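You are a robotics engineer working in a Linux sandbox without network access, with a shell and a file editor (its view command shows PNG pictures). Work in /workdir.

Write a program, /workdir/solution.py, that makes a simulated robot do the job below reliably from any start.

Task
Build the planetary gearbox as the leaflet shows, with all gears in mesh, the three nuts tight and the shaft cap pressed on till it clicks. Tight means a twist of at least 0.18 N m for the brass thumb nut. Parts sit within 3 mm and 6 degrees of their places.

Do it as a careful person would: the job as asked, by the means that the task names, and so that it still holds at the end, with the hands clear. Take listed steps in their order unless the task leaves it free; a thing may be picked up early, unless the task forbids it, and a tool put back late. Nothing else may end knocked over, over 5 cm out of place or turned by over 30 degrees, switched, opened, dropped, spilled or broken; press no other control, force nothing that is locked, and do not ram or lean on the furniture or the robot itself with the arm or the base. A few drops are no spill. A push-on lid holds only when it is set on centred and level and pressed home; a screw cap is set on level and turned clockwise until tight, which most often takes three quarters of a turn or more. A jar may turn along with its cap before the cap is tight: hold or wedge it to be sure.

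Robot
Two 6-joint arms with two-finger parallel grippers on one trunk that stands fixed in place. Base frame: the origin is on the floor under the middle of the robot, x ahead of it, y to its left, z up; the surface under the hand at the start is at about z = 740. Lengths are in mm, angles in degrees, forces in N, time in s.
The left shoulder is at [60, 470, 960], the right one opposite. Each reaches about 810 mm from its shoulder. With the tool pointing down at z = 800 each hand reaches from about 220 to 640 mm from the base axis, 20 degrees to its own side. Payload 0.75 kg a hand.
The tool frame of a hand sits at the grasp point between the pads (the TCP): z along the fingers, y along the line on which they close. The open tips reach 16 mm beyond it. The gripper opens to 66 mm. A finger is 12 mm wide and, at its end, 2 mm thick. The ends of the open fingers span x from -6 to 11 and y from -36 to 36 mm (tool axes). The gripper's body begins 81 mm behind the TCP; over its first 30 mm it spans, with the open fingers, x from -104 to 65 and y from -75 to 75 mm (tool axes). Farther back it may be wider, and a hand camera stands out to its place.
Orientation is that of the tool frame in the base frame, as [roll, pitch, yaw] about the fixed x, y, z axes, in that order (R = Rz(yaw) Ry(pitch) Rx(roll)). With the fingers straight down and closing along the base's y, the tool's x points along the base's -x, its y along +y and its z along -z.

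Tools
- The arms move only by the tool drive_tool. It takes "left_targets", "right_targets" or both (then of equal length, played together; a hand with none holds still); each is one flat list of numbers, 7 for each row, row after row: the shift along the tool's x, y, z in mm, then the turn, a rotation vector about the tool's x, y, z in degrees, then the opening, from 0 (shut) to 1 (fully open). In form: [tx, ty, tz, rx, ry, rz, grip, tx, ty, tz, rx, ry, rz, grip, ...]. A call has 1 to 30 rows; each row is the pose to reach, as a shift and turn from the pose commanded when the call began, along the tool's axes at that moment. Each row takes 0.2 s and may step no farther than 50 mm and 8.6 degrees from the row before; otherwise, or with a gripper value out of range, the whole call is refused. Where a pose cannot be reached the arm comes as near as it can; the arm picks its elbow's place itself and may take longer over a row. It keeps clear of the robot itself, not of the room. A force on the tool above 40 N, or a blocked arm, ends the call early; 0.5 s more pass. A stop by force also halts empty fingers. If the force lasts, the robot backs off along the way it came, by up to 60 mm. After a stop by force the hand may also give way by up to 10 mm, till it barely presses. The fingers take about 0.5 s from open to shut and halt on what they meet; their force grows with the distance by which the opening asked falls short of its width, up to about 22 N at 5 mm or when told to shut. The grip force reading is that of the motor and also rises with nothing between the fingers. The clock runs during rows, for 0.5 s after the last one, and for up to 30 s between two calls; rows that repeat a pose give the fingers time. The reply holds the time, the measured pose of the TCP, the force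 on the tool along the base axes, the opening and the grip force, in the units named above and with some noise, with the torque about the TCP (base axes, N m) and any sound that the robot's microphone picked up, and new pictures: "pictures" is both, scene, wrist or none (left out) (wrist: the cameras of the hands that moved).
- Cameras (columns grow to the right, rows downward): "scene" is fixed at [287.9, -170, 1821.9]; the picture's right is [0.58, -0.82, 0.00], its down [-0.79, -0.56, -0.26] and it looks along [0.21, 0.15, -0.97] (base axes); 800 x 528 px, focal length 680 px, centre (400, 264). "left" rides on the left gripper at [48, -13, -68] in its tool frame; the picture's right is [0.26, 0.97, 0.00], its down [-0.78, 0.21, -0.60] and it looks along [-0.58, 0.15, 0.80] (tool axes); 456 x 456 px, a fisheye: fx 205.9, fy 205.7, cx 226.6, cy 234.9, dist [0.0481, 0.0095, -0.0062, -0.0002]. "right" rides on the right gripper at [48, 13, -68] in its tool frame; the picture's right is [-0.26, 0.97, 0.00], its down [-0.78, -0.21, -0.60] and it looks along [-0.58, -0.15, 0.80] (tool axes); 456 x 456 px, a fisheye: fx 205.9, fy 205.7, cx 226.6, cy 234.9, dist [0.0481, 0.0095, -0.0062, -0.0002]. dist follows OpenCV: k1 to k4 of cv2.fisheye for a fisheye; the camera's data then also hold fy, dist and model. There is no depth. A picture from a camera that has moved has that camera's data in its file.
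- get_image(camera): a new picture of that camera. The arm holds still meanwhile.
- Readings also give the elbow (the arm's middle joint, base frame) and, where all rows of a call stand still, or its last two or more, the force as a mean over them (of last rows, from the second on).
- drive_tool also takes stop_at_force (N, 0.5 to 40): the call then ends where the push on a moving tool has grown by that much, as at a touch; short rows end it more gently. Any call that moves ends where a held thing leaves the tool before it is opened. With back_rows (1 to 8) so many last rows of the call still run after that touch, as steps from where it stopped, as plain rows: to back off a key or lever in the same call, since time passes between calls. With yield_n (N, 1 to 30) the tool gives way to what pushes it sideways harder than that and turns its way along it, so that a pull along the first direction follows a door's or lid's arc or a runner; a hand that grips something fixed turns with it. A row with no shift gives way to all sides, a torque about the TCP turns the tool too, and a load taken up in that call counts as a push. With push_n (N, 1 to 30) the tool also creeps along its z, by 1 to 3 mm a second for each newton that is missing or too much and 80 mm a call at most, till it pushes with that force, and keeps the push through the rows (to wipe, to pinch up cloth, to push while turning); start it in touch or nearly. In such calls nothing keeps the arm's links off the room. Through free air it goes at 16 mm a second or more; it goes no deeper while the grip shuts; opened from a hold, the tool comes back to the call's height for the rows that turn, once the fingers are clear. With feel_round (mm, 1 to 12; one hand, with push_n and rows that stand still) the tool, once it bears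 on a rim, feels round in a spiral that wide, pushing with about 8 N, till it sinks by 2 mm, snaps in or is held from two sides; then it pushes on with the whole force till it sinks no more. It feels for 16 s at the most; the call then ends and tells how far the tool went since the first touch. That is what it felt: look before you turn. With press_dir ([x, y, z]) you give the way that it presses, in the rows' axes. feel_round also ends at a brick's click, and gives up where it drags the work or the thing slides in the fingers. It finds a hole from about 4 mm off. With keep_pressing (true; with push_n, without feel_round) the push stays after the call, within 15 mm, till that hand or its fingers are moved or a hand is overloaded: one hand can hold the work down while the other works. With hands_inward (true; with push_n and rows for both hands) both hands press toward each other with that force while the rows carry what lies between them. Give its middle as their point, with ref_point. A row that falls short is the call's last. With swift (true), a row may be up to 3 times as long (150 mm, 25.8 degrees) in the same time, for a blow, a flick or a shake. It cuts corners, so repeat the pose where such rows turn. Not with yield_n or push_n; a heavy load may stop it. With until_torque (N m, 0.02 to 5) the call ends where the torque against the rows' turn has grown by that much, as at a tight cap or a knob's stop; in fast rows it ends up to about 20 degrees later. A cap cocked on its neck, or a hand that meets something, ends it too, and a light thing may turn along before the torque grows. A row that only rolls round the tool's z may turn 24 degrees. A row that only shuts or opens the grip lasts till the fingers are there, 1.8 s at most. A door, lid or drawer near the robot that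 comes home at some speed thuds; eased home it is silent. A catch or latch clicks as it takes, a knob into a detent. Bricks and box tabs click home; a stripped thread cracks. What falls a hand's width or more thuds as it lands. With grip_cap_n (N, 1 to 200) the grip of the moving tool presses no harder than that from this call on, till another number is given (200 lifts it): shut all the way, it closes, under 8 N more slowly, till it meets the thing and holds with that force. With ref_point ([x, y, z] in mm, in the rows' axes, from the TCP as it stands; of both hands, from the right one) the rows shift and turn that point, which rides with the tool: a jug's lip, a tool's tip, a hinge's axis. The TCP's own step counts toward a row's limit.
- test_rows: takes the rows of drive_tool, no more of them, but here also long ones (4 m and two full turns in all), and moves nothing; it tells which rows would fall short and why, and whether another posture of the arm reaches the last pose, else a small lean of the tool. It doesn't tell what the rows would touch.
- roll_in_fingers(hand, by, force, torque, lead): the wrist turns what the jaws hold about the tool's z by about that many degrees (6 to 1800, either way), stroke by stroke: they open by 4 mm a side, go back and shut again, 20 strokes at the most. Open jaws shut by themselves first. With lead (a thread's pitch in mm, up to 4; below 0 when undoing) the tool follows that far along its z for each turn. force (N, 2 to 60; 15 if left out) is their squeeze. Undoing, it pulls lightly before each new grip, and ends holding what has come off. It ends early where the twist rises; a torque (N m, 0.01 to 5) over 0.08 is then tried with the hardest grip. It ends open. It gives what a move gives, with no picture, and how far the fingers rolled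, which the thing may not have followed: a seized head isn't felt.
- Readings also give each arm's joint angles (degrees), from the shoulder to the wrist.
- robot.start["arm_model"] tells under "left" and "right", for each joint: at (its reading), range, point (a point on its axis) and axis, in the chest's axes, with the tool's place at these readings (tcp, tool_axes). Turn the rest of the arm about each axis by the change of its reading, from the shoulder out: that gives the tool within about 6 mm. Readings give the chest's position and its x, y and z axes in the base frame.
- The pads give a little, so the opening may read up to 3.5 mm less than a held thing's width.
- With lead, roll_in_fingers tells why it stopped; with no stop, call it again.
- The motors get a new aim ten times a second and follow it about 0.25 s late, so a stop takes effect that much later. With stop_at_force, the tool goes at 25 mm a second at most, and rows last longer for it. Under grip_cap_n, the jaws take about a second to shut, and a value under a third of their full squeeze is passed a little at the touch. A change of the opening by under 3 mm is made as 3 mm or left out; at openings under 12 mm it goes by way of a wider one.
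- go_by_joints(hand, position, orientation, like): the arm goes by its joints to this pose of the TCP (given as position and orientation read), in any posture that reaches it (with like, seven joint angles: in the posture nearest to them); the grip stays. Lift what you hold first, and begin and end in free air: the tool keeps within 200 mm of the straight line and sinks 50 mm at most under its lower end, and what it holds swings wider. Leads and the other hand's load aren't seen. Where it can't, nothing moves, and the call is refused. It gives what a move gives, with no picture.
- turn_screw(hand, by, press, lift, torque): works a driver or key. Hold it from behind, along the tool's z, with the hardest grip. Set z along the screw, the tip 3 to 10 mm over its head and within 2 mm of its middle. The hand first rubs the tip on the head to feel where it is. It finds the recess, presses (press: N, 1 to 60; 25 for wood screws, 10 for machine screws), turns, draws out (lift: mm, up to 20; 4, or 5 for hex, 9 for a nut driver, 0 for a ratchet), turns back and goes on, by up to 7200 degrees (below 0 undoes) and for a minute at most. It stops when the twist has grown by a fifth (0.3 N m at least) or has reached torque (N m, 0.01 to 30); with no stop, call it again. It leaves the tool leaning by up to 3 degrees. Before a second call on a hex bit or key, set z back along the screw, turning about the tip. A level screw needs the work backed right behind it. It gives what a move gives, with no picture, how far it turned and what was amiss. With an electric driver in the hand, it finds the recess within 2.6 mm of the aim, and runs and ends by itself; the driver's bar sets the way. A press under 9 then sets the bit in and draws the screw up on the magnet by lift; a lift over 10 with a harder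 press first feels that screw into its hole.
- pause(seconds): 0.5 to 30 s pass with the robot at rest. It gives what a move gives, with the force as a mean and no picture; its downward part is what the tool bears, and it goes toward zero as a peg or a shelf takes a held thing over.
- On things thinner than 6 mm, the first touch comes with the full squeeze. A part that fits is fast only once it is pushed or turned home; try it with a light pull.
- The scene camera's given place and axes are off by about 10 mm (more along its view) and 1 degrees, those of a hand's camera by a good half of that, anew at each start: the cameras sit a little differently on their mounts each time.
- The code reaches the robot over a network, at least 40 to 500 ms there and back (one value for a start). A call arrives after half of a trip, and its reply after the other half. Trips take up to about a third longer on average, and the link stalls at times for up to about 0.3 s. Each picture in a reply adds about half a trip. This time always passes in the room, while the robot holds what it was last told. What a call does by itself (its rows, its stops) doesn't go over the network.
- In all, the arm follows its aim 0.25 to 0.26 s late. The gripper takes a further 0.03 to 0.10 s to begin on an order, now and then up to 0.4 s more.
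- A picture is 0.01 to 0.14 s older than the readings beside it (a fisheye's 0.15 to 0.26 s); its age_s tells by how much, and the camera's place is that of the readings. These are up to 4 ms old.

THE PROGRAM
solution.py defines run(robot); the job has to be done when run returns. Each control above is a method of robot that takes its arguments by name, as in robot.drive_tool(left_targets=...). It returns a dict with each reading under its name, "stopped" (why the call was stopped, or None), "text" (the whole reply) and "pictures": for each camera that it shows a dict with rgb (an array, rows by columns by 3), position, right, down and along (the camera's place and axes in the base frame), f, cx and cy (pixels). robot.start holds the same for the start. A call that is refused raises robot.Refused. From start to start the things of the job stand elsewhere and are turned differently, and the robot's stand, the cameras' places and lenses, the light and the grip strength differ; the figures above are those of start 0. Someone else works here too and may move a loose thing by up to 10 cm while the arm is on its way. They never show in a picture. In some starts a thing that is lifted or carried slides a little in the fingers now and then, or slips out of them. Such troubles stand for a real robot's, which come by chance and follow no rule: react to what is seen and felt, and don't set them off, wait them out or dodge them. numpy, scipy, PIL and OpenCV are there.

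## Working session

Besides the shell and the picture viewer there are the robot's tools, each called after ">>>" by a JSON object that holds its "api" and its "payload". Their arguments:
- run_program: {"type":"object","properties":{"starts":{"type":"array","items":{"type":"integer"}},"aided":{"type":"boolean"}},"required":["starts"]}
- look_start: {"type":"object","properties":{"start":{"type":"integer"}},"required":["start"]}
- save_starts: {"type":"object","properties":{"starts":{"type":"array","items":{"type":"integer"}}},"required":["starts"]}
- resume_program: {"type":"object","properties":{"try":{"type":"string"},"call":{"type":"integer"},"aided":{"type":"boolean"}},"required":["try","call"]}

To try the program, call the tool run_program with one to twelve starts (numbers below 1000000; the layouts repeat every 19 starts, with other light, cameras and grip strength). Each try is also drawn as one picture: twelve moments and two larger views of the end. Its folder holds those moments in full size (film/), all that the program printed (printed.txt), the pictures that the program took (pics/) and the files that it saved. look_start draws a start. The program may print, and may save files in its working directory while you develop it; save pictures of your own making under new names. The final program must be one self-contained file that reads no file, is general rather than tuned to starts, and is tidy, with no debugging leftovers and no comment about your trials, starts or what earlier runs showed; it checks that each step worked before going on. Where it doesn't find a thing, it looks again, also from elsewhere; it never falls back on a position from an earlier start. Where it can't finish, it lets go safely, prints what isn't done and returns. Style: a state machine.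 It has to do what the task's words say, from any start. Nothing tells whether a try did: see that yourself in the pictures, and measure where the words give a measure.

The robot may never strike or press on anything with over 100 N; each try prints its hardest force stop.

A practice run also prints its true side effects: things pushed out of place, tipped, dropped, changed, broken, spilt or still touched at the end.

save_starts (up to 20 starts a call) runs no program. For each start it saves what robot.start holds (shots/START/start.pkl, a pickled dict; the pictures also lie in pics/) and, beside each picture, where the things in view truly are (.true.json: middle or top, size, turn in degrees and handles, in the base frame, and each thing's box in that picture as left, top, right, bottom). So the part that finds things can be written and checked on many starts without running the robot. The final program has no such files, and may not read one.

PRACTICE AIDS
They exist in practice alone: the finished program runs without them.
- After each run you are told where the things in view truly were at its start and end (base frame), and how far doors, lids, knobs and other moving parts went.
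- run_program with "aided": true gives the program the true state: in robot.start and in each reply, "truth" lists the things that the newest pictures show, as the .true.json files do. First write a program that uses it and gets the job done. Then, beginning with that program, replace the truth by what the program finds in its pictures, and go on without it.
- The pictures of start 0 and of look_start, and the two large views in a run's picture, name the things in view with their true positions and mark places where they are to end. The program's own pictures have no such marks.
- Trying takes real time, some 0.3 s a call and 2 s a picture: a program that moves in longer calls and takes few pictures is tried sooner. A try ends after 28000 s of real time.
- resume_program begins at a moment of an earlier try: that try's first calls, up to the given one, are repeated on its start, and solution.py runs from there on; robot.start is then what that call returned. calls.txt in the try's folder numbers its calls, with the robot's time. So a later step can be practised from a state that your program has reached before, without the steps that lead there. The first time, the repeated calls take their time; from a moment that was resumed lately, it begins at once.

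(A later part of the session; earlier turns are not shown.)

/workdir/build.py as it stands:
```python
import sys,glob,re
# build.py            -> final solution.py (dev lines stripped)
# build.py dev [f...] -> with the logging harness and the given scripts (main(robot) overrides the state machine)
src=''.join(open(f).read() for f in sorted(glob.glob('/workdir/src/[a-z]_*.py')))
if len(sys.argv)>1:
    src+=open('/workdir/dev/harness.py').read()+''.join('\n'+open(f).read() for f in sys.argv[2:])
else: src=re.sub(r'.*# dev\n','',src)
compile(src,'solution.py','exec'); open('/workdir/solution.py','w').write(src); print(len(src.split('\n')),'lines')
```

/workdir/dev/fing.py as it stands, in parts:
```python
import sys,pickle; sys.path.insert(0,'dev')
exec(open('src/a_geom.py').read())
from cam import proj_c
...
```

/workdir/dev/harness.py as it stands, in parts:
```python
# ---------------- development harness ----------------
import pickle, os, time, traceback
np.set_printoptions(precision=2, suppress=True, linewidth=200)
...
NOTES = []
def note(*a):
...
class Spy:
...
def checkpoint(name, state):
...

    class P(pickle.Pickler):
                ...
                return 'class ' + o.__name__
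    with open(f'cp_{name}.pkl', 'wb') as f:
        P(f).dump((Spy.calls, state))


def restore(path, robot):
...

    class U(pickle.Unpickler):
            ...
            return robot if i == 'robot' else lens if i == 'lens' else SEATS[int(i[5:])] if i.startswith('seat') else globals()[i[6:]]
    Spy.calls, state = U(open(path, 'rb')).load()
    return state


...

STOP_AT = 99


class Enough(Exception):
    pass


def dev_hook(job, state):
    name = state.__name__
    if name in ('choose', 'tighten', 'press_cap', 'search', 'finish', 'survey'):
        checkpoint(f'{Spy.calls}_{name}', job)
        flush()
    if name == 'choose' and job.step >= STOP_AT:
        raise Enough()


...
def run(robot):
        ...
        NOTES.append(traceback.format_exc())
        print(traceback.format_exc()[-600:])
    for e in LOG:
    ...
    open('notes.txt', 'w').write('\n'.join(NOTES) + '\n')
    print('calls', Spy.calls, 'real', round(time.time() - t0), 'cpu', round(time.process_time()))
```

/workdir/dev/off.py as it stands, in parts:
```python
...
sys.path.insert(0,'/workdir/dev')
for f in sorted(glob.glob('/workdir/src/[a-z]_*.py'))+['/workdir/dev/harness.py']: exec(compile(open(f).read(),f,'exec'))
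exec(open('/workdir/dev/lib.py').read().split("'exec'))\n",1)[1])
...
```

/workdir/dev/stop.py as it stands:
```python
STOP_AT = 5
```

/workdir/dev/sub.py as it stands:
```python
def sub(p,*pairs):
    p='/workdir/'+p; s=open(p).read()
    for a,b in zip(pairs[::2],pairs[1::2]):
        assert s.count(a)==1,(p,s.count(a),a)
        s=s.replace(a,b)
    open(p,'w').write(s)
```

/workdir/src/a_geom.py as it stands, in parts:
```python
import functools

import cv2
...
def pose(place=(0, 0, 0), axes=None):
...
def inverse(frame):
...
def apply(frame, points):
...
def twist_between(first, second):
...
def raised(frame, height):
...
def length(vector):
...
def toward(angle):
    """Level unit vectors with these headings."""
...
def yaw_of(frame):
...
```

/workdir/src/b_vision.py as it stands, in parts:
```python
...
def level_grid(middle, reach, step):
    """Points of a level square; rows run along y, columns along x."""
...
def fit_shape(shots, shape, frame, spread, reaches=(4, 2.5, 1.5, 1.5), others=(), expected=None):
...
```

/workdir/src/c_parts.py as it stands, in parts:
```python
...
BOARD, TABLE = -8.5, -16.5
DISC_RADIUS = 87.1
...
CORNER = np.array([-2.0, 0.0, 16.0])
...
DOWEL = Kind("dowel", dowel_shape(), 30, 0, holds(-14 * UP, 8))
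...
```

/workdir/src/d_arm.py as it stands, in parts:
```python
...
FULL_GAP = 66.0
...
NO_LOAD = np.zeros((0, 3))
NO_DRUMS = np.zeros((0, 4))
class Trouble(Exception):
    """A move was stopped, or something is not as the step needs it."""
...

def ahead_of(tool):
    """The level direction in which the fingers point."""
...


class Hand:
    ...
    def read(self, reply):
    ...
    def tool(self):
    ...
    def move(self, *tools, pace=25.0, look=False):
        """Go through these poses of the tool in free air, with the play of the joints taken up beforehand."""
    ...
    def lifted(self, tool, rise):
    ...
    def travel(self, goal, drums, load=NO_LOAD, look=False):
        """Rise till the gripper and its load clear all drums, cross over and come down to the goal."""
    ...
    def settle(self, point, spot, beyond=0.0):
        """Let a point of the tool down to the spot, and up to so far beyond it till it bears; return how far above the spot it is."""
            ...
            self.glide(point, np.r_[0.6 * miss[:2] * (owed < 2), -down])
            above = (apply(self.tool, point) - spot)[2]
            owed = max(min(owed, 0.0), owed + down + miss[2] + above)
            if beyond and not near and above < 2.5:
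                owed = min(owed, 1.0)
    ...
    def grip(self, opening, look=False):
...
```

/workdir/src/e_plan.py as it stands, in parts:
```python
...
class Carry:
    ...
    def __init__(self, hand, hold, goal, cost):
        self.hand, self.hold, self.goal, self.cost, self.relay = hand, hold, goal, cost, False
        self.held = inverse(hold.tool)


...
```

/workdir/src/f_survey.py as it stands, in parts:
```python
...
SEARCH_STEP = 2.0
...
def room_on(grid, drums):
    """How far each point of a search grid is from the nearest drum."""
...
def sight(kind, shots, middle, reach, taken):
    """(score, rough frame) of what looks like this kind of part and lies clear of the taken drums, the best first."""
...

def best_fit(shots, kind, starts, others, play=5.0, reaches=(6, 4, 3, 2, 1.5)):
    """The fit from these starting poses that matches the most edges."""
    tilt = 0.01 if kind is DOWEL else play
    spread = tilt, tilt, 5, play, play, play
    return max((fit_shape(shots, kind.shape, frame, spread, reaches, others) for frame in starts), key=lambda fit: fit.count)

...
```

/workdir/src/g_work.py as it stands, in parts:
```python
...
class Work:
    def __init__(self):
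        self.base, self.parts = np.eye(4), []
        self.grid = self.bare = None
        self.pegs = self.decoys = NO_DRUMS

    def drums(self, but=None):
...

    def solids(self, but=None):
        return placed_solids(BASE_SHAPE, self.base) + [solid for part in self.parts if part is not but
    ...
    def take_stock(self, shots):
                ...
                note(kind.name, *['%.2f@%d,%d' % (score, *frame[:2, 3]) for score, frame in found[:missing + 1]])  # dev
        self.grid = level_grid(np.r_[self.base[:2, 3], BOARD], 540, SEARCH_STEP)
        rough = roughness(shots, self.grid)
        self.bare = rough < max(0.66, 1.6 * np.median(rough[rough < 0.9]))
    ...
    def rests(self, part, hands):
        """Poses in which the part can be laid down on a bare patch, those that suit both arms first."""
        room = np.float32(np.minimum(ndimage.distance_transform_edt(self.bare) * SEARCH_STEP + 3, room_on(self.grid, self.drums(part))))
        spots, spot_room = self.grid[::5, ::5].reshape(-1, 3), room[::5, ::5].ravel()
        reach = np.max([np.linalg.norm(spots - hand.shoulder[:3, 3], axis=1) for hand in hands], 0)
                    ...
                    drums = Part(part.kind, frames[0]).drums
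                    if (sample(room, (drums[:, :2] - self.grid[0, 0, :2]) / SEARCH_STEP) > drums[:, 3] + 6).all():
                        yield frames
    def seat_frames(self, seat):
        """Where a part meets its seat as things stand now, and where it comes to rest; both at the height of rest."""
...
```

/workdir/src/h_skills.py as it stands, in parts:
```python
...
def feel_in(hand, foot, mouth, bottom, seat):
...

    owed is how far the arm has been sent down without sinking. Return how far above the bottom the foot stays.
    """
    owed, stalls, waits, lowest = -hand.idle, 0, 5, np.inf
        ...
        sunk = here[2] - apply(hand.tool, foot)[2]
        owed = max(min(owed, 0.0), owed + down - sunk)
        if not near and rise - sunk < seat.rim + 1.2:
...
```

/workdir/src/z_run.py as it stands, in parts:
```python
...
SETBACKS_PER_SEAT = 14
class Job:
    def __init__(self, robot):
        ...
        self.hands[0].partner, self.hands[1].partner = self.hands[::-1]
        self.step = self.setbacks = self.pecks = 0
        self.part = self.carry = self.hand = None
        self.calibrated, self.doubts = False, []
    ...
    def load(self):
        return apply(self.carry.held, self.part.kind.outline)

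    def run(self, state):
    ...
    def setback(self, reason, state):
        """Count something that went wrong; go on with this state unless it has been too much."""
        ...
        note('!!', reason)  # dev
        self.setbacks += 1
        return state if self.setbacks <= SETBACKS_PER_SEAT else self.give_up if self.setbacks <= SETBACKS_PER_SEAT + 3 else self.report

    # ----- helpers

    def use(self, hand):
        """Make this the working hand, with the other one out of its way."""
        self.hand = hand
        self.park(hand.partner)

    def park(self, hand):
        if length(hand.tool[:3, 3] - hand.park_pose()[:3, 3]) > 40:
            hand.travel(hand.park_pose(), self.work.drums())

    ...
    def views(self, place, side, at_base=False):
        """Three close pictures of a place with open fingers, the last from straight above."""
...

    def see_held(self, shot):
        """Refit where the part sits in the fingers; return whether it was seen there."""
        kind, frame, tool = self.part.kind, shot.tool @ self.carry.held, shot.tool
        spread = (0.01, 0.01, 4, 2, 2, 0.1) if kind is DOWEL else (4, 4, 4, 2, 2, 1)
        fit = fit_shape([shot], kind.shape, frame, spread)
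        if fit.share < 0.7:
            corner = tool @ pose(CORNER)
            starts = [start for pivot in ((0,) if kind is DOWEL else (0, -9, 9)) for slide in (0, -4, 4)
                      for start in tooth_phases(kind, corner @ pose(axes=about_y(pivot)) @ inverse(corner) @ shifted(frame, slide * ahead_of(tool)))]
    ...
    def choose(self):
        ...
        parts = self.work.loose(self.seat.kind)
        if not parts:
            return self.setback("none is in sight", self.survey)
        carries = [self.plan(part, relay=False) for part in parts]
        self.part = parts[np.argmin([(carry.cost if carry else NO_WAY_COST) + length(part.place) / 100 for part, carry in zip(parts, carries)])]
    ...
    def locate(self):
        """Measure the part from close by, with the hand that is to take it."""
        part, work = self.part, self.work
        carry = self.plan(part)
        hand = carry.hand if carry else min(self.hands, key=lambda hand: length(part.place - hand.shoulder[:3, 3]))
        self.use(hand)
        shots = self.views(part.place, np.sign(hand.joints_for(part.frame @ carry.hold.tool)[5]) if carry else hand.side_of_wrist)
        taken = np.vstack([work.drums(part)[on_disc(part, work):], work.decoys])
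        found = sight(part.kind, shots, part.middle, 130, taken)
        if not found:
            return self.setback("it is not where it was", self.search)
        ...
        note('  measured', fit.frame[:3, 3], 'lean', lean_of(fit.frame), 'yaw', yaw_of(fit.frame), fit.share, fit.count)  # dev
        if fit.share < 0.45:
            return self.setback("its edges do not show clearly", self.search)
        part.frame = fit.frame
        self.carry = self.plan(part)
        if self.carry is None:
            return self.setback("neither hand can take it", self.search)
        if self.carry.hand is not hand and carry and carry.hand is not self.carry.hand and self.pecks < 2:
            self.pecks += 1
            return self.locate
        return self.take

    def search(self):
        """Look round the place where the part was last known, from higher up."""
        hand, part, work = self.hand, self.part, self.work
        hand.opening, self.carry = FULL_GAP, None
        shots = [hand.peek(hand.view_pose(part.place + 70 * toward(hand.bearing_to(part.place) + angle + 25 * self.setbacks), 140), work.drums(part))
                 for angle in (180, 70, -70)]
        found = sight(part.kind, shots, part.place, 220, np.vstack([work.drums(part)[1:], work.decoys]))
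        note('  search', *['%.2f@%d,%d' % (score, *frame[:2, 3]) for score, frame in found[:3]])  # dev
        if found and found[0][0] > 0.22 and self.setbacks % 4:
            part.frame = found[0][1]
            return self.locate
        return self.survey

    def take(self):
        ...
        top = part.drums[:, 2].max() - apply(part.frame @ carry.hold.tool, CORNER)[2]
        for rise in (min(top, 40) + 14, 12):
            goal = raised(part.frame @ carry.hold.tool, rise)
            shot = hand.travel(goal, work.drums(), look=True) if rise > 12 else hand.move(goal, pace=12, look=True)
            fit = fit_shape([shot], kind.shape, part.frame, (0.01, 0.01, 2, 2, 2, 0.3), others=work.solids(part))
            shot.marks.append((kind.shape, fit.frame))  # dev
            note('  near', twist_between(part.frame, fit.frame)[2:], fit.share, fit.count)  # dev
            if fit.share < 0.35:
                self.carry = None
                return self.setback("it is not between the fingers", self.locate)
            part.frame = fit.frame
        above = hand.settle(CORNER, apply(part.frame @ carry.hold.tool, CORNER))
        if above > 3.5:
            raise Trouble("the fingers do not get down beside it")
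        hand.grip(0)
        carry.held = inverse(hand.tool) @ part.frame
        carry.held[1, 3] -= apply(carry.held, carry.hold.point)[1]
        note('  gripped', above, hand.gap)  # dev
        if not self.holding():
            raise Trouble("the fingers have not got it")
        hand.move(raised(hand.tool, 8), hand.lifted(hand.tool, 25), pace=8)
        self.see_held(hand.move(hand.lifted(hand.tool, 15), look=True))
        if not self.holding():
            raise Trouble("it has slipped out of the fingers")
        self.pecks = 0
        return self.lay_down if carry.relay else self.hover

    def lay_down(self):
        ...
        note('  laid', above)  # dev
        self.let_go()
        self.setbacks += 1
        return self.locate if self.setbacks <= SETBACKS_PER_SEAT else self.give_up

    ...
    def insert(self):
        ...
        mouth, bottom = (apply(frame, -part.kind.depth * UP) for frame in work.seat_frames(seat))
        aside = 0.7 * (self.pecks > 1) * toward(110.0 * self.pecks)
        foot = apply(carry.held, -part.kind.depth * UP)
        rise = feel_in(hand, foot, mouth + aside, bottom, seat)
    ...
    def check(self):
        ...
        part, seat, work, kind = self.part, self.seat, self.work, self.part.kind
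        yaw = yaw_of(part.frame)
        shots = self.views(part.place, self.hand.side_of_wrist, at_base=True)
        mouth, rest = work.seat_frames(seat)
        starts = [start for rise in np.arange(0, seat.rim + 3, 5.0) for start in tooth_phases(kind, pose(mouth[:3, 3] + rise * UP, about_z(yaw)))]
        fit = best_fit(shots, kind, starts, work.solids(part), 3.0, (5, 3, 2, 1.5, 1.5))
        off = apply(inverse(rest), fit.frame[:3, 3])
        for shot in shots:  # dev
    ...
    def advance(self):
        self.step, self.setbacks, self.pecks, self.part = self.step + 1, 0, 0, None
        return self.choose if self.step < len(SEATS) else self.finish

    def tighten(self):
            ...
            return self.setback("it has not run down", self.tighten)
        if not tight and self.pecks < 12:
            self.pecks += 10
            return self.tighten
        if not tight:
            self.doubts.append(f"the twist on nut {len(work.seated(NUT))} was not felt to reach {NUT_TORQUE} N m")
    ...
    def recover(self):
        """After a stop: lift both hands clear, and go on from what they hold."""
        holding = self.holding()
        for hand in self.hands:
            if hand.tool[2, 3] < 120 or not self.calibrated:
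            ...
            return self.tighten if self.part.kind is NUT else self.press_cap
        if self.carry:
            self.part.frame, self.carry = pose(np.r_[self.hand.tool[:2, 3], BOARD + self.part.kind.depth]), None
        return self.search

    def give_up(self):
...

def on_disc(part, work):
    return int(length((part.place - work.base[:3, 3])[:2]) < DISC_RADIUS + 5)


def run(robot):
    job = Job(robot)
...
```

```bash
cd /workdir && python3 - <<'EOF'
exec(open('dev/sub.py').read())
sub('src/d_arm.py','''            above = (apply(self.tool, point) - spot)[2]
            owed = max(min(owed, 0.0), owed + down + miss[2] + above)
''','''            above = (apply(self.tool, point) - spot)[2]
            owed = still_owed(owed, down, -miss[2] - above)
''','''def ahead_of(tool)''','''def still_owed(owed, sent, sunk):
    """How far an arm has been sent down without sinking; below 0 while its play is not used up."""
    return max(owed + sent - sunk, 0.0 if sunk > 1.2 else -np.inf)


def ahead_of(tool)''')
sub('src/h_skills.py','owed = max(min(owed, 0.0), owed + down - sunk)','owed = still_owed(owed, down, sunk)',
'''
    owed is how far the arm has been sent down without sinking. Return how''','''
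    Return how''')
sub('src/g_work.py','''    def solids(self, but=None):''','''    def taken(self, but):
        """The drums in which a part need not be looked for. The disc is among them unless the part may lie on it."""
        on_disc = length((but.place - self.base[:3, 3])[:2]) < DISC_RADIUS + 40
        return np.vstack([self.drums(but)[int(on_disc):], self.decoys])

    def solids(self, but=None):''')
sub('src/a_geom.py','import functools\n','import collections\nimport functools\n')
sub('src/z_run.py',
'''        self.step = self.setbacks = self.pecks = 0
''','''        self.step, self.setbacks, self.tries = 0, 0, collections.Counter()
''',
'''        return apply(self.carry.held, self.part.kind.outline)
''','''        return apply(self.carry.held, self.part.kind.outline) if self.holding() else NO_LOAD
''',
'''    # ----- helpers
''','''    # ----- helpers

    def count(self, what):
        """How often this has happened at the present seat, this time included."""
        self.tries[what] += 1
        return self.tries[what]

    def nearest_hand(self, place):
        return min(self.hands, key=lambda hand: length(place - hand.shoulder[:3, 3]))
''',
'''        kind, frame, tool = self.part.kind, shot.tool @ self.carry.held, shot.tool
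        spread = (0.01, 0.01, 4, 2, 2, 0.1) if kind is DOWEL else (4, 4, 4, 2, 2, 1)
        fit = fit_shape([shot], kind.shape, frame, spread)
''','''        kind, frame, tool = self.part.kind, shot.tool @ self.carry.held, shot.tool
        tilt = min(4.0, (kind.radius / 14) ** 2)
        spread = (0.01, 0.01, 4, 2, 2, 0.1) if kind is DOWEL else (tilt, tilt, 4, 2, 2, 1)
        expected = pose(frame[:3, 3], (tool @ self.carry.taken)[:3, :3]) if not kind.period else None
        fit = fit_shape([shot], kind.shape, frame, spread, expected=expected)
''',
'''        if not parts:
            return self.setback("none''','''        if not parts:
            self.work.decoys = NO_DRUMS
            return self.setback("none''',
'''carry.hand if carry else min(self.hands, key=lambda hand: length(part.place - hand.shoulder[:3, 3]))''','''carry.hand if carry else self.nearest_hand(part.place)''',
'''        taken = np.vstack([work.drums(part)[on_disc(part, work):], work.decoys])
        found = sight(part.kind, shots, part.middle, 130, taken)
''','''        found = sight(part.kind, shots, part.middle, 130, work.taken(part))
''',
'''        if fit.share < 0.45:
            return self.setback("its edges''','''        if fit.share < 0.45:
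            if self.count("unclear") % 2 == 0:
                work.decoys = np.vstack([work.decoys, (*rough[:3, 3], 10.0)])
            return self.setback("its edges''',
'''        if self.carry.hand is not hand and carry and carry.hand is not self.carry.hand and self.pecks < 2:
            self.pecks += 1
            return self.locate
        return self.take
''','''        return self.locate if self.carry.hand is not hand and self.count("other hand") % 2 else self.take
''',
'''        hand, part, work = self.hand, self.part, self.work
        hand.opening, self.carry = FULL_GAP, None
''','''        part, work = self.part, self.work
        self.use(self.nearest_hand(part.place))
        hand = self.hand
        hand.opening, self.carry = FULL_GAP, None
''',
'''np.vstack([work.drums(part)[1:], work.decoys]))
''','''work.taken(part))
''',
'''        if found and found[0][0] > 0.22 and self.setbacks % 4:
            part.frame = found[0][1]
            return self.locate
        return self.survey
''','''        searches = self.count("search")
        if found and found[0][0] > 0.22 and searches % 3:
            part.frame = found[0][1]
            return self.locate
        return self.check if self.tries["at seat"] and searches % 2 else self.survey
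''',
'''        for rise in (min(top, 40) + 14, 12):
            goal = raised(part.frame @ carry.hold.tool, rise)
            shot = hand.travel(goal, work.drums(), look=True) if rise > 12 else hand.move(goal, pace=12, look=True)
            fit = fit_shape([shot], kind.shape, part.frame, (0.01, 0.01, 2, 2, 2, 0.3), others=work.solids(part))
            shot.marks.append((kind.shape, fit.frame))  # dev
            note('  near', twist_between(part.frame, fit.frame)[2:], fit.share, fit.count)  # dev
            if fit.share < 0.35:
                self.carry = None
                return self.setback("it is not between the fingers", self.locate)
            part.frame = fit.frame
        above = hand.settle(CORNER, apply(part.frame @ carry.hold.tool, CORNER))
        if above > 3.5:
            raise Trouble("the fingers do not get down beside it")
        hand.grip(0)
        carry.held = inverse(hand.tool) @ part.frame
        carry.held[1, 3] -= apply(carry.held, carry.hold.point)[1]
        note('  gripped', above, hand.gap)  # dev
        if not self.holding():
            raise Trouble("the fingers have not got it")
        hand.move(raised(hand.tool, 8), hand.lifted(hand.tool, 25), pace=8)
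        self.see_held(hand.move(hand.lifted(hand.tool, 15), look=True))
        if not self.holding():
            raise Trouble("it has slipped out of the fingers")
        self.pecks = 0
        return self.lay_down if carry.relay else self.hover
''','''        self.see_loose(hand.travel(raised(part.frame @ carry.hold.tool, np.clip(top, 9, 40) + 16), work.drums(), look=True))
        for _ in range(3):
            self.see_loose(hand.move(raised(part.frame @ carry.hold.tool, 11), pace=12, look=True))
            above = hand.settle(CORNER, apply(part.frame @ carry.hold.tool, CORNER))
            note('  beside', above)  # dev
            if -1.8 < above < 1.8:
                break
            if _ < 2:
                hand.move(raised(hand.tool, 10), raised(hand.tool, 25), pace=12)
        if above > 3:
            raise Trouble("the fingers do not get down beside it")
        hand.grip(0)
        carry.held = carry.taken = inverse(hand.tool) @ part.frame
        carry.held[1, 3] -= apply(carry.held, carry.hold.point)[1]
        note('  gripped', above, hand.gap)  # dev
        if not self.holding():
            raise Trouble("the fingers have not got it")
        self.tries["at seat"], carry.lifted = 0, True
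        hand.move(raised(hand.tool, 8), hand.lifted(hand.tool, 25), pace=8)
        self.see_held(hand.move(hand.lifted(hand.tool, 15), look=True))
        if not self.holding():
            raise Trouble("it has slipped out of the fingers")
        return self.lay_down if carry.relay else self.hover
''',
'''    def see_held(self, shot):''','''    def see_loose(self, shot):
        """Refit the part that the open fingers are above."""
        part = self.part
        fit = fit_shape([shot], part.kind.shape, part.frame, (0.01, 0.01, 2, 2, 2, 0.3), others=self.work.solids(part))
        shot.marks.append((part.kind.shape, fit.frame))  # dev
        note('  near', twist_between(part.frame, fit.frame)[2:], fit.share, fit.count, 'tool', apply(inverse(part.frame), apply(shot.tool, CORNER)) - apply(self.carry.hold.tool, CORNER))  # dev
        if fit.share < 0.35:
            raise Trouble("it is not between the fingers")
        part.frame = fit.frame

    def see_held(self, shot):''',
'''        self.setbacks += 1
        return self.locate if self.setbacks <= SETBACKS_PER_SEAT else self.give_up
''','''        return self.locate if self.count("laid down") < 3 else self.setback("it had to be laid down once more", self.locate)
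''',
'''        aside = 0.7 * (self.pecks > 1) * toward(110.0 * self.pecks)
''','''        pecks = self.count("peck")
        aside = 0.7 * (pecks > 2) * toward(110.0 * pecks)
''',
'''            self.pecks += 1
            if self.pecks % 5:
                return self.hover
            return self.setback("it does not go in", self.put_aside)
''','''            return self.hover if pecks % 4 else self.setback("it does not go in", self.put_aside)
''',
'''        self.let_go()
        return self.check
''','''        self.count("at seat")
        self.let_go()
        return self.check
''',
'''        yaw = yaw_of(part.frame)
        shots = self.views(part.place, self.hand.side_of_wrist, at_base=True)
''','''        yaw = yaw_of(part.frame)
        shots = self.views(work.seat_frames(seat)[1][:3, 3], self.hand.side_of_wrist, at_base=True)
''',
'''        fit = best_fit(shots, kind, starts, work.solids(part), 3.0, (5, 3, 2, 1.5, 1.5))
''','''        fit = best_fit(shots, kind, starts, work.solids(part), min(3.0, (kind.radius / 14) ** 2), (5, 3, 2, 1.5, 1.5))
''',
'''        self.step, self.setbacks, self.pecks, self.part = self.step + 1, 0, 0, None
''','''        self.step, self.setbacks, self.tries, self.part = self.step + 1, 0, collections.Counter(), None
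        for hand in self.hands:
            hand.heard = ""
''',
'''        if not tight and self.pecks < 12:
            self.pecks += 10
            return self.tighten
''','''        if not tight and self.count("not tight") < 3:
            return self.tighten
''',
'''        if self.carry:
            self.part.frame, self.carry = pose(np.r_[self.hand.tool[:2, 3], BOARD + self.part.kind.depth]), None
        return self.search
''','''        dropped, self.carry = self.carry and self.carry.lifted, None
        if dropped:
            self.part.frame = pose(np.r_[below, BOARD + self.part.kind.depth])
        return self.check if self.tries["at seat"] else self.search if dropped else self.locate
''',
'''        holding = self.holding()
        for hand''','''        holding, below = self.holding(), self.hand and self.hand.tool[:2, 3]
        for hand''',
'''def on_disc(part, work):
    return int(length((part.place - work.base[:3, 3])[:2]) < DISC_RADIUS + 5)


''','')
sub('src/e_plan.py','''        self.hand, self.hold, self.goal, self.cost, self.relay = hand, hold, goal, cost, False
        self.held = inverse(hold.tool)
''','''        self.hand, self.hold, self.goal, self.cost = hand, hold, goal, cost
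        self.held = self.taken = inverse(hold.tool)
        self.relay = self.lifted = False
''')
sub('src/f_survey.py','''def best_fit(shots, kind, starts, others, play=5.0, reaches=(6, 4, 3, 2, 1.5)):''','''def best_fit(shots, kind, starts, others, tilt=5.0, reaches=(6, 4, 3, 2, 1.5)):''',
'''    tilt = 0.01 if kind is DOWEL else play
    spread = tilt, tilt, 5, play, play, play
''','''    spread = (0.01, 0.01, 5, 4, 4, 4) if kind is DOWEL else (tilt, tilt, 5, 4, 4, 4)
''')
sub('dev/harness.py','''STOP_AT = 99
''','''STOP_AT = 99
MAX_SETBACKS = 99
_print = print


def print(*a):
    note('PRINT', *a)
''','''    if name == 'choose' and job.step >= STOP_AT:
''','''    if name == 'choose' and job.step >= STOP_AT or job.setbacks > MAX_SETBACKS:
        checkpoint(f'{Spy.calls}_end_{name}', job)
''',"        print(traceback.format_exc()[-600:])","        _print(traceback.format_exc()[-600:])",
"    print('calls', Spy.calls,","    _print([l for l in NOTES if '==' in l][-1:], sum('!!' in l for l in NOTES), 'setbacks', 'calls', Spy.calls,",
"if name in ('choose', 'tighten', 'press_cap', 'search', 'finish', 'survey'):","if name in ('choose', 'tighten', 'press_cap', 'search', 'finish', 'survey', 'hover', 'check', 'locate'):",
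"    with open(f'cp_{name}.pkl', 'wb') as f:\n        P(f).dump((Spy.calls, state))",
"    with gzip.open(f'cp_{name}.pkl', 'wb', 1) as f:\n        P(f).dump((Spy.calls, state))",
"import pickle, os,","import gzip, pickle, os,",
"U(open(path, 'rb')).load()","U((gzip.open if open(path, 'rb').read(2) == b'\\x1f\\x8b' else open)(path, 'rb')).load()")
EOF
ls -la runs/047_start19/cp_* | head -3; df -h /workdir | tail -1; du -sh runs
```

```text
-rw-r--r-- 1 agent agent 7985645 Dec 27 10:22 runs/047_start19/cp_114_choose.pkl
-rw-r--r-- 1 agent agent 7364123 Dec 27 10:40 runs/047_start19/cp_1168_finish.pkl
-rw-r--r-- 1 agent agent 7985659 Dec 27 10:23 runs/047_start19/cp_160_choose.pkl
/dev/vda        252G  3.8G   78G   5% /
2.1G	runs
```

```bash
cd /workdir && python3 - <<'EOF'
exec(open('dev/sub.py').read())
sub('src/g_work.py','''        self.grid = self.bare = None
        self.pegs = self.decoys = NO_DRUMS
''','''        self.middle = self.bare = None
        self.pegs = self.decoys = NO_DRUMS

    @property
    def grid(self):
        return level_grid(self.middle, 540, SEARCH_STEP)
''','''        self.grid = level_grid(np.r_[self.base[:2, 3], BOARD], 540, SEARCH_STEP)
''','''        self.middle = np.r_[self.base[:2, 3], BOARD]
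''','''        room = np.float32(np.minimum(ndimage.distance_transform_edt(self.bare) * SEARCH_STEP + 3, room_on(self.grid, self.drums(part))))
        spots, spot_room = self.grid[::5''','''        grid = self.grid
        room = np.float32(np.minimum(ndimage.distance_transform_edt(self.bare) * SEARCH_STEP + 3, room_on(grid, self.drums(part))))
        spots, spot_room = grid[::5''','(drums[:, :2] - self.grid[0, 0, :2])','(drums[:, :2] - grid[0, 0, :2])')
EOF
rm runs/047_*/cp_{1,2,3,4,5,6,7,8,9}??_choose.pkl; echo 'MAX_SETBACKS = 3' > dev/stop.py; python3 build.py dev dev/stop.py
```

```text
2296 lines
rm: cannot remove 'runs/047_*/cp_4??_choose.pkl': No such file or directory
rm: cannot remove 'runs/047_*/cp_5??_choose.pkl': No such file or directory
rm: cannot remove 'runs/047_*/cp_6??_choose.pkl': No such file or directory
rm: cannot remove 'runs/047_*/cp_7??_choose.pkl': No such file or directory
rm: cannot remove 'runs/047_*/cp_8??_choose.pkl': No such file or directory
rm: cannot remove 'runs/047_*/cp_9??_choose.pkl': No such file or directory
```

>>> {"api": "run_program", "payload": {"starts": [19,5,6,17,14,1], "aided": true}}

```text
start 19: the program ran to its end; ended at 1149 s after 681 calls; force stops 0; side effects: gearbox base is still touched; picture: runs/048_start19/film.png
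truly, at the start (base frame, mm): steel dowel middle [430.0, 150.0, 763.0], turned -90.0 degrees; planet gear middle [440.0, 395.0, 759.0], turned -90.0 degrees; steel dowel middle [488.0, 150.0, 763.0], turned -90.0 degrees; planet gear middle [445.0, 207.0, 755.0], turned -16.0 degrees; steel dowel middle [546.0, 150.0, 763.0], turned -90.0 degrees; planet gear middle [376.0, 145.0, 753.0], turned 53.0 degrees; blue bearing middle [510.0, 400.0, 757.0], turned -90.0 degrees; blue bearing middle [510.0, 340.0, 757.0], turned -90.0 degrees; blue bearing middle [510.0, 280.0, 757.0], turned -90.0 degrees; blue bearing middle [510.0, 220.0, 757.0], turned -90.0 degrees; sun gear middle [640.0, 210.0, 780.0], turned -90.0 degrees; ring gear middle [645.0, 360.0, 760.0], turned 148.0 degrees; three-armed cover middle [601.0, -320.0, 761.0], turned -90.0 degrees; hand crank middle [686.0, -87.0, 765.0], turned 92.0 degrees; brass thumb nut middle [435.0, -140.0, 758.0], turned -90.0 degrees; brass thumb nut middle [435.0, -205.0, 758.0], turned -90.0 degrees
truly, at the end (base frame, mm): steel dowel middle [499.0, -16.0, 775.0], turned -72.0 degrees; planet gear middle [499.0, -16.0, 778.0], turned -31.0 degrees; planet gear middle [547.0, 22.0, 778.0], turned -74.0 degrees; steel dowel middle [548.0, 22.0, 775.0], turned -111.0 degrees; planet gear middle [490.0, 45.0, 778.0], turned 145.0 degrees; sun gear middle [512.0, 17.0, 792.0], turned -100.0 degrees; ring gear middle [513.0, 17.0, 778.0], turned 118.0 degrees; three-armed cover middle [494.0, 15.0, 797.0], turned -82.0 degrees; hand crank middle [686.0, -87.0, 765.0], turned 92.0 degrees; brass thumb nut middle [540.0, 87.0, 813.0], turned -102.0 degrees; brass thumb nut middle [435.0, -206.0, 758.0], turned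 -90.0 degrees; brass thumb nut middle [393.0, -275.0, 755.0], turned 119.0 degrees; gearbox base middle [512.0, 17.0, 779.0], turned -82.0 degrees; gearbox kit board middle [545.0, 9.0, 752.0], turned -90.0 degrees; gearbox leaflet middle [825.0, 10.0, 873.0], turned -90.0 degrees
[' 681 == recover 13 left t 1149.3'] 4 setbacks calls 681 real 1248 cpu 65

start 5: the program ran to its end; ended at 2064 s after 1039 calls; force stops 1, the hardest at 40 N; side effects: gearbox nut3 is still touched; picture: runs/048_start5/film.png
truly, at the start (base frame, mm): steel dowel middle [430.0, 250.0, 763.0], turned -90.0 degrees; planet gear middle [440.0, 495.0, 759.0], turned -90.0 degrees; steel dowel middle [488.0, 250.0, 763.0], turned -90.0 degrees; planet gear middle [348.0, 281.0, 747.0], turned 170.0 degrees; steel dowel middle [546.0, 250.0, 763.0], turned -90.0 degrees; planet gear middle [435.0, 302.0, 755.0], turned 7.0 degrees; blue bearing middle [510.0, 500.0, 757.0], turned -90.0 degrees; blue bearing middle [510.0, 440.0, 757.0], turned -90.0 degrees; blue bearing middle [510.0, 380.0, 757.0], turned -90.0 degrees; blue bearing middle [510.0, 320.0, 757.0], turned -90.0 degrees; sun gear middle [640.0, 310.0, 780.0], turned -90.0 degrees; ring gear middle [707.0, 452.0, 756.0], turned -176.0 degrees; three-armed cover middle [601.0, -220.0, 761.0], turned -90.0 degrees; hand crank middle [635.0, -58.0, 765.0], turned -90.0 degrees; brass thumb nut middle [359.0, -144.0, 747.0], turned -61.0 degrees; brass thumb nut middle [435.0, -105.0, 758.0], turned -90.0 degrees
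truly, at the end (base frame, mm): steel dowel middle [495.0, 86.0, 801.0], turned -144.0 degrees; planet gear middle [494.0, 87.0, 804.0], turned -155.0 degrees; steel dowel middle [495.0, 147.0, 787.0], turned -157.0 degrees; planet gear middle [494.0, 148.0, 790.0], turned -114.0 degrees; planet gear middle [547.0, 119.0, 804.0], turned -16.0 degrees; sun gear middle [510.0, 121.0, 813.0], turned -115.0 degrees; ring gear middle [511.0, 117.0, 799.0], turned -174.0 degrees; three-armed cover middle [519.0, 107.0, 822.0], turned 31.0 degrees; hand crank middle [635.0, -58.0, 765.0], turned -90.0 degrees; brass thumb nut middle [434.0, 123.0, 819.0], turned -14.0 degrees; brass thumb nut middle [545.0, 64.0, 854.0], turned -65.0 degrees; shaft cap middle [394.0, -350.0, 749.0], turned 0.0 degrees; gearbox base middle [512.0, 118.0, 801.0], turned -90.0 degrees; gearbox kit board middle [545.0, 111.0, 752.0], turned -90.0 degrees; gearbox leaflet middle [832.0, 99.0, 873.0], turned -90.0 degrees
['1039 == find_base 15 left t 2064.2'] 4 setbacks calls 1039 real 3331 cpu 62

start 6: the program ran to its end; ended at 1907 s after 896 calls; force stops 0; side effects: gearbox nut2 is still touched; picture: runs/048_start6/film.png
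truly, at the start (base frame, mm): steel dowel middle [480.0, 100.0, 763.0], turned -90.0 degrees; planet gear middle [436.0, 60.0, 755.0], turned -7.0 degrees; steel dowel middle [538.0, 100.0, 763.0], turned -90.0 degrees; planet gear middle [490.0, 270.0, 759.0], turned -90.0 degrees; steel dowel middle [596.0, 100.0, 763.0], turned -90.0 degrees; planet gear middle [425.0, 136.0, 752.0], turned -165.0 degrees; blue bearing middle [560.0, 350.0, 757.0], turned -90.0 degrees; blue bearing middle [560.0, 290.0, 757.0], turned -90.0 degrees; blue bearing middle [560.0, 230.0, 757.0], turned -90.0 degrees; blue bearing middle [560.0, 170.0, 757.0], turned -90.0 degrees; sun gear middle [690.0, 160.0, 780.0], turned -90.0 degrees; ring gear middle [756.0, 325.0, 755.0], turned -177.0 degrees; three-armed cover middle [651.0, -370.0, 761.0], turned -90.0 degrees; hand crank middle [685.0, -209.0, 765.0], turned -90.0 degrees; brass thumb nut middle [485.0, -190.0, 758.0], turned -90.0 degrees; brass thumb nut middle [485.0, -255.0, 758.0], turned -90.0 degrees
truly, at the end (base frame, mm): steel dowel middle [577.0, -24.0, 775.0], turned -111.0 degrees; planet gear middle [577.0, -25.0, 778.0], turned -67.0 degrees; steel dowel middle [537.0, -72.0, 775.0], turned -131.0 degrees; planet gear middle [537.0, -72.0, 778.0], turned -132.0 degrees; steel dowel middle [516.0, -13.0, 775.0], turned 177.0 degrees; planet gear middle [516.0, -13.0, 778.0], turned -68.0 degrees; sun gear middle [543.0, -37.0, 792.0], turned -81.0 degrees; ring gear middle [542.0, -36.0, 778.0], turned -180.0 degrees; three-armed cover middle [525.0, -43.0, 797.0], turned -71.0 degrees; hand crank middle [685.0, -210.0, 765.0], turned -90.0 degrees; brass thumb nut middle [557.0, 37.0, 809.0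], turned -31.0 degrees; brass thumb nut middle [444.0, -32.0, 848.0], turned -81.0 degrees; brass thumb nut middle [439.0, -346.0, 755.0], turned 29.0 degrees; shaft cap middle [487.0, -475.0, 755.0], turned -96.0 degrees; gearbox base middle [544.0, -36.0, 779.0], turned -71.0 degrees; gearbox kit board middle [595.0, -42.0, 752.0], turned -90.0 degrees
[' 896 == find_base 14 left t 1906.9'] 4 setbacks calls 896 real 3142 cpu 59

start 17: the program ran to its end; ended at 1259 s after 766 calls; force stops 0; side effects: gearbox base is still touched; picture: runs/048_start17/film.png
truly, at the start (base frame, mm): steel dowel middle [430.0, 150.0, 763.0], turned -90.0 degrees; planet gear middle [339.0, 178.0, 747.0], turned 131.0 degrees; steel dowel middle [488.0, 150.0, 763.0], turned -90.0 degrees; planet gear middle [440.0, 320.0, 759.0], turned -90.0 degrees; steel dowel middle [546.0, 150.0, 763.0], turned -90.0 degrees; planet gear middle [436.0, 194.0, 755.0], turned -38.0 degrees; blue bearing middle [510.0, 400.0, 757.0], turned -90.0 degrees; blue bearing middle [510.0, 340.0, 757.0], turned -90.0 degrees; blue bearing middle [510.0, 280.0, 757.0], turned -90.0 degrees; blue bearing middle [510.0, 220.0, 757.0], turned -90.0 degrees; sun gear middle [640.0, 210.0, 780.0], turned -90.0 degrees; ring gear middle [698.0, 342.0, 757.0], turned -170.0 degrees; three-armed cover middle [601.0, -320.0, 761.0], turned -90.0 degrees; hand crank middle [683.0, -89.0, 765.0], turned -92.0 degrees; brass thumb nut middle [377.0, -249.0, 751.0], turned 26.0 degrees; brass thumb nut middle [435.0, -205.0, 758.0], turned -90.0 degrees
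truly, at the end (base frame, mm): steel dowel middle [499.0, -18.0, 775.0], turned -76.0 degrees; planet gear middle [492.0, 44.0, 778.0], turned -174.0 degrees; steel dowel middle [492.0, 44.0, 775.0], turned -88.0 degrees; planet gear middle [499.0, -18.0, 778.0], turned -35.0 degrees; steel dowel middle [549.0, 20.0, 775.0], turned -78.0 degrees; planet gear middle [549.0, 20.0, 778.0], turned -44.0 degrees; sun gear middle [514.0, 15.0, 792.0], turned -105.0 degrees; ring gear middle [513.0, 14.0, 778.0], turned 169.0 degrees; three-armed cover middle [525.0, 0.0, 797.0], turned 38.0 degrees; hand crank middle [683.0, -90.0, 765.0], turned -92.0 degrees; brass thumb nut middle [375.0, -250.0, 750.0], turned 21.0 degrees; brass thumb nut middle [542.0, 84.0, 813.0], turned -82.0 degrees; brass thumb nut middle [434.0, -375.0, 755.0], turned -135.0 degrees; shaft cap middle [459.0, -322.0, 755.0], turned 81.0 degrees; gearbox base middle [513.0, 15.0, 779.0], turned -83.0 degrees; gearbox kit board middle [545.0, 10.0, 752.0], turned -90.0 degrees
[' 766 == recover 13 left t 1258.8'] 5 setbacks calls 766 real 1629 cpu 62

start 14: the program ran to its end; ended at 412 s after 147 calls; force stops 0; side effects: none; picture: runs/048_start14/film.png
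truly, at the start (base frame, mm): steel dowel middle [430.0, 250.0, 763.0], turned -90.0 degrees; planet gear middle [440.0, 495.0, 759.0], turned -90.0 degrees; steel dowel middle [488.0, 250.0, 763.0], turned -90.0 degrees; planet gear middle [377.0, 209.0, 753.0], turned 177.0 degrees; steel dowel middle [682.0, 151.0, 763.0], turned 29.0 degrees; planet gear middle [379.0, 290.0, 753.0], turned 138.0 degrees; blue bearing middle [510.0, 500.0, 757.0], turned -90.0 degrees; blue bearing middle [510.0, 440.0, 757.0], turned -90.0 degrees; blue bearing middle [510.0, 380.0, 757.0], turned -90.0 degrees; blue bearing middle [510.0, 320.0, 757.0], turned -90.0 degrees; sun gear middle [640.0, 310.0, 780.0], turned -90.0 degrees; ring gear middle [697.0, 431.0, 757.0], turned -23.0 degrees; three-armed cover middle [601.0, -220.0, 761.0], turned -90.0 degrees; hand crank middle [635.0, -59.0, 765.0], turned -90.0 degrees; brass thumb nut middle [367.0, -144.0, 747.0], turned 171.0 degrees; brass thumb nut middle [432.0, -145.0, 755.0], turned 80.0 degrees
truly, at the end (base frame, mm): steel dowel middle [507.0, 141.0, 775.0], turned -58.0 degrees; planet gear middle [440.0, 495.0, 759.0], turned -90.0 degrees; steel dowel middle [561.0, 110.0, 775.0], turned -68.0 degrees; planet gear middle [377.0, 209.0, 753.0], turned 177.0 degrees; steel dowel middle [682.0, 151.0, 763.0], turned 29.0 degrees; planet gear middle [379.0, 290.0, 753.0], turned 138.0 degrees; blue bearing middle [510.0, 500.0, 757.0], turned -90.0 degrees; blue bearing middle [510.0, 440.0, 757.0], turned -90.0 degrees; blue bearing middle [510.0, 380.0, 757.0], turned -90.0 degrees; blue bearing middle [510.0, 320.0, 757.0], turned -90.0 degrees; sun gear middle [640.0, 310.0, 780.0], turned -90.0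 degrees; ring gear middle [697.0, 431.0, 757.0], turned -23.0 degrees; three-armed cover middle [601.0, -220.0, 761.0], turned -90.0 degrees; hand crank middle [635.0, -58.0, 765.0], turned -90.0 degrees; brass thumb nut middle [367.0, -144.0, 747.0], turned 171.0 degrees; brass thumb nut middle [432.0, -145.0, 755.0], turned 80.0 degrees
[' 147 == search 2 right t 411.9'] 4 setbacks calls 147 real 217 cpu 18

start 1: the program ran to its end; ended at 1080 s after 602 calls; force stops 0; side effects: gearbox ring is still touched; picture: runs/048_start1/film.png
truly, at the start (base frame, mm): steel dowel middle [480.0, 150.0, 763.0], turned -90.0 degrees; planet gear middle [490.0, 395.0, 759.0], turned -90.0 degrees; steel dowel middle [538.0, 150.0, 763.0], turned -90.0 degrees; planet gear middle [490.0, 320.0, 759.0], turned -90.0 degrees; steel dowel middle [596.0, 150.0, 763.0], turned -90.0 degrees; planet gear middle [416.0, 164.0, 751.0], turned -126.0 degrees; blue bearing middle [560.0, 400.0, 757.0], turned -90.0 degrees; blue bearing middle [560.0, 340.0, 757.0], turned -90.0 degrees; blue bearing middle [560.0, 280.0, 757.0], turned -90.0 degrees; blue bearing middle [560.0, 220.0, 757.0], turned -90.0 degrees; sun gear middle [690.0, 210.0, 780.0], turned -90.0 degrees; ring gear middle [753.0, 345.0, 757.0], turned -35.0 degrees; three-armed cover middle [651.0, -320.0, 761.0], turned -90.0 degrees; hand crank middle [685.0, -158.0, 765.0], turned -90.0 degrees; brass thumb nut middle [485.0, -140.0, 758.0], turned -90.0 degrees; brass thumb nut middle [485.0, -205.0, 758.0], turned -90.0 degrees
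truly, at the end (base frame, mm): steel dowel middle [557.0, -21.0, 775.0], turned -138.0 degrees; planet gear middle [557.0, -21.0, 778.0], turned -102.0 degrees; steel dowel middle [557.0, 41.0, 775.0], turned 173.0 degrees; planet gear middle [557.0, 41.0, 778.0], turned -102.0 degrees; steel dowel middle [611.0, 10.0, 775.0], turned 152.0 degrees; planet gear middle [611.0, 10.0, 778.0], turned 0.0 degrees; sun gear middle [575.0, 10.0, 792.0], turned -108.0 degrees; ring gear middle [754.0, 346.0, 828.0], turned -36.0 degrees; three-armed cover middle [651.0, -320.0, 761.0], turned -90.0 degrees; hand crank middle [685.0, -158.0, 765.0], turned -90.0 degrees; brass thumb nut middle [485.0, -140.0, 758.0], turned -90.0 degrees; brass thumb nut middle [485.0, -205.0, 758.0], turned -90.0 degrees; brass thumb nut middle [418.0, -399.0, 747.0], turned 77.0 degrees; shaft cap middle [425.0, -312.0, 751.0], turned -105.0 degrees; gearbox kit board middle [595.0, 10.0, 752.0], turned -90.0 degrees; gearbox base middle [575.0, 10.0, 779.0], turned -90.0 degrees
[' 602 == recover 11 left t 1079.5'] 4 setbacks calls 602 real 871 cpu 49
```

```bash
cd /workdir; for s in 19 5 6 17 14 1; do echo "--- $s"; grep -e '!!' runs/048_start$s/notes.txt | cut -c1-100; done; awk '/== choose 13/{f=1} f' runs/048_start19/notes.txt | grep -v -e seated -e PRINT | cut -c1-220
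```

```text
--- 19
 612 !! it is not seen on its stud
 641 !! it is not seen on its stud
 646 !! it is not seen on its stud
 681 !! it is not seen on its stud
--- 5
1025 !! it does not sit right
1035 !! the base is not where it was
1036 !! stopped in row 5 (left hand): the force on the tool passed its limit at 40 N (the readings a
1039 !! the base is not where it was
--- 6
 850 !! the base is not where it was
 852 !! the base is not where it was
 871 !! it is not in its seat
 896 !! the base is not where it was
--- 17
 325 !! it has been moved
 675 !! it is not seen on its stud
 707 !! it is not seen on its stud
 738 !! it is not seen on its stud
 766 !! it is not seen on its stud
--- 14
 128 !! its edges do not show clearly
 136 !! it has been moved
 139 !! its edges do not show clearly
 147 !! its edges do not show clearly
--- 1
 600 !! it cannot be seated as it is held
 600 !! there is no place to lay it down
 602 !! it cannot be seated as it is held
 602 !! there is no place to lay it down
 549 == choose 13 right t 940.4
 549 == locate 13 right t 940.4
 553   measured [ -89.74 -150.88    6.45] lean 0.0 yaw 0.07 0.68 192
 553 == take 13 left t 954.2
 553   carry left 5.63  [36. 67. 64.] lean 47 width 26 [ -55.   67.   47.  -34.   28. -128.] [-33.  45.  79. -57.  25. -99.]
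 554   near [0.   0.1  0.77 0.02] 0.56 53 tool [ 0.7  -0.44 26.06]
 555   near [-0.   -0.05  0.14  0.03] 0.46 43 tool [-1.37  1.36  9.01]
 557   beside -0.52
 558   gripped -0.52 24.5
 560   in hand [ 0.15  0.09 -0.38  0.71 -2.15  1.94] 0.54 49
 560 == hover 13 left t 964.3
 561   in hand [-0.07  0.12 -0.38  0.7  -2.03  1.2 ] 0.77 68
 561   base [ 0.06 -0.05 -0.55 -0.9   2.57 -0.76] 0.95 196
 563   in hand [ 0.06  0.1  -0.38  0.51 -2.44  1.59] 0.64 56
 563   base [ 0.09 -0.12 -0.56 -0.9   2.38 -0.64] 0.84 218
 563 == insert 13 left t 970.6
 579   lowered to 0.8 owed 4.2: 7.5(-1.0 0.6) 4.6(-0.3 -0.8) 4.3(-0.5 -0.4) 4.3(-0.8 -0.6) 4.4(-0.6 -0.3) 4.9(-0.1 0.7) 5.0(0.4 1.2) 3.7(0.1 0.8) 3.3(-0.9 -0.2) 3.2(-0.7 -0.3) J 1.5(0.5 0.0) 1.5(0.2 0.2) J 1.1(0.2 0.2) J
 583 == check 13 left t 992.1
 584   base [ 0.1  -0.04 -0.68 -0.74  2.28 -0.27] 0.8 305
 585   base [-0.04  0.09 -0.75 -0.45  2.22  0.33] 0.85 276
 586   base [ 0.1   0.01 -0.88 -0.72  2.89 -0.12] 0.88 158
 586   result [-0.06  0.01  1.19] lean 0.27 yaw -19.35 0.87 201
 586 == tighten 13 left t 998.3
 586   strokes left 12.88 37 46.0 [ -37.   45.   73.  -13.   28. -152.] holder [-50. -55.  -0.] [33. 54. 72. 56. 50. 76.]
 587   nut [37.39 66.85 64.55] 0.97 91
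 594   touched 1.44 4.9
 596   nut [37.27 66.81 64.71] 0.79 74
 602   dry [-0.36 -1.82 -0.56] [ 0.76 -0.46  3.88] [0.29 1.45 0.45] [-0.82 -1.13 -3.17]
 604   dry [ 0.53  1.5  -0.38] [1.2  0.44 0.66] [-0.14  0.25  0.75] [-1.23 -0.23 -3.93]
 605   stroke [ 0.5  1.5 -0.4] [-0.5  1.3  0.4] 24.4 0.09 17.8
 607   stroke [-0.7 -1.8  0.2] [-2.6  0.  -0.3] 24.5 0.11 21.0
 609   stroke [-0.9 -1.2  1. ] [-3.6 -0.7  0.4] 24.2 0.09 18.3
 611   stroke [-0.4 -0.2 -0.6] [-5.  -1.4 -0.5] 24.2 0.08 18.1
 612   nut [34.91 68.73 64.54] 0.13 12
 612 !! it is not seen on its stud
 612 == recover 13 left t 1038.3
 615 == tighten 13 left t 1042.2
 615   strokes left 12.88 37 46.0 [ -37.   45.   73.  -13.   28. -152.] holder [-50. -55.  -0.] [33. 54. 72. 56. 50. 76.]
 617   nut [31.79 69.64 63.97] 0.43 40
 624   touched 1.66 5.0
 626   nut [31.45 70.09 63.63] 0.93 87
 631   dry [-1.19 -1.69 -2.81] [0.46 0.38 1.38] [0.95 1.35 2.25] [-1.28 -1.62 -3.22]
 633   dry [-0.02  0.02 -0.6 ] [ 0.01 -0.78  0.27] [0.97 1.33 2.72] [-1.3  -1.05 -3.88]
 634   stroke [-0.   0.  -0.6] [-1.1  1.4 -0.4] 24.6 0.05 16.2
 636   stroke [-1.2 -0.9  0.4] [-2.2  0.1  0.2] 24.5 0.04 17.3
 638   stroke [ 0.8  0.1 -0.4] [-3.9 -1.  -0.6] 24.4 0.05 13.9
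 640   stroke [-0.7 -0.6  0.4] [-5.  -2.   0.3] 24.2 0.1 18.2
 641   nut [29.61 70.98 63.65] 0.15 14
 641 !! it is not seen on its stud
 641 == recover 13 left t 1083.4
 644 == tighten 13 left t 1087.3
 644   strokes left 12.85 33 46.0 [ -38.   45.   71.   -6.   33. -160.] holder [-50. -55.  -0.] [33. 54. 72. 56. 50. 76.]
 646   nut [28.21 70.78 63.65] 0.14 13
 646 !! it is not seen on its stud
 646 == recover 13 left t 1094.0
 648 == tighten 13 left t 1096.1
 648   strokes left 12.85 33 46.0 [ -38.   45.   71.   -6.   33. -160.] holder [-50. -55.  -0.] [33. 54. 72. 56. 50. 76.]
 649   nut [25.97 72.77 63.4 ] 0.97 91
 656   touched 1.42 5.4
 658   nut [25.72 72.17 63.1 ] 0.94 88
 663   dry [-1.76 -1.24 -2.35] [-0.49  1.02  2.3 ] [1.41 0.99 1.88] [-1.07 -1.71 -3.49]
 665   dry [-0.51 -0.81 -0.22] [-0.09 -0.46  0.65] [1.81 1.64 2.06] [-1.41 -2.03 -4.12]
 666   stroke [-0.5 -0.8 -0.2] [-0.9  0.5 -0.2] 24.5 0.04 16.4
 668   stroke [-0.   0.8 -0.1] [-2.   0.2 -0.1] 24.5 0.01 17.1
 670   stroke [-0.2  0.  -1. ] [-3.  -0.6 -1.3] 24.4 0.09 17.8
 672   stroke [0.9 0.1 0.2] [-4.  -1.6  0.4] 24.2 0.12 19.2
 673   nut [20.85 74.33 63.13] 0.71 67
 674   stroke [ 6.  -0.1  0.1] [-1.9 -2.8  0. ] 24.2 0.06 18.8
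 676   stroke [-3.3  0.2 -0.2] [-3.4  1.9 -0.5] 24.4 0.05 18.9
 678   stroke [-1.   1.6 -0. ] [-4.  -0.1 -0.5] 24.4 0.03 18.0
 680   stroke [-1.3 -0.7  0.1] [-5.2 -1.6 -0.3] 24.2 0.04 15.9
 681   nut [19.67 74.93 63.05] 0.11 10
 681 !! it is not seen on its stud
 681 == recover 13 left t 1149.3
```

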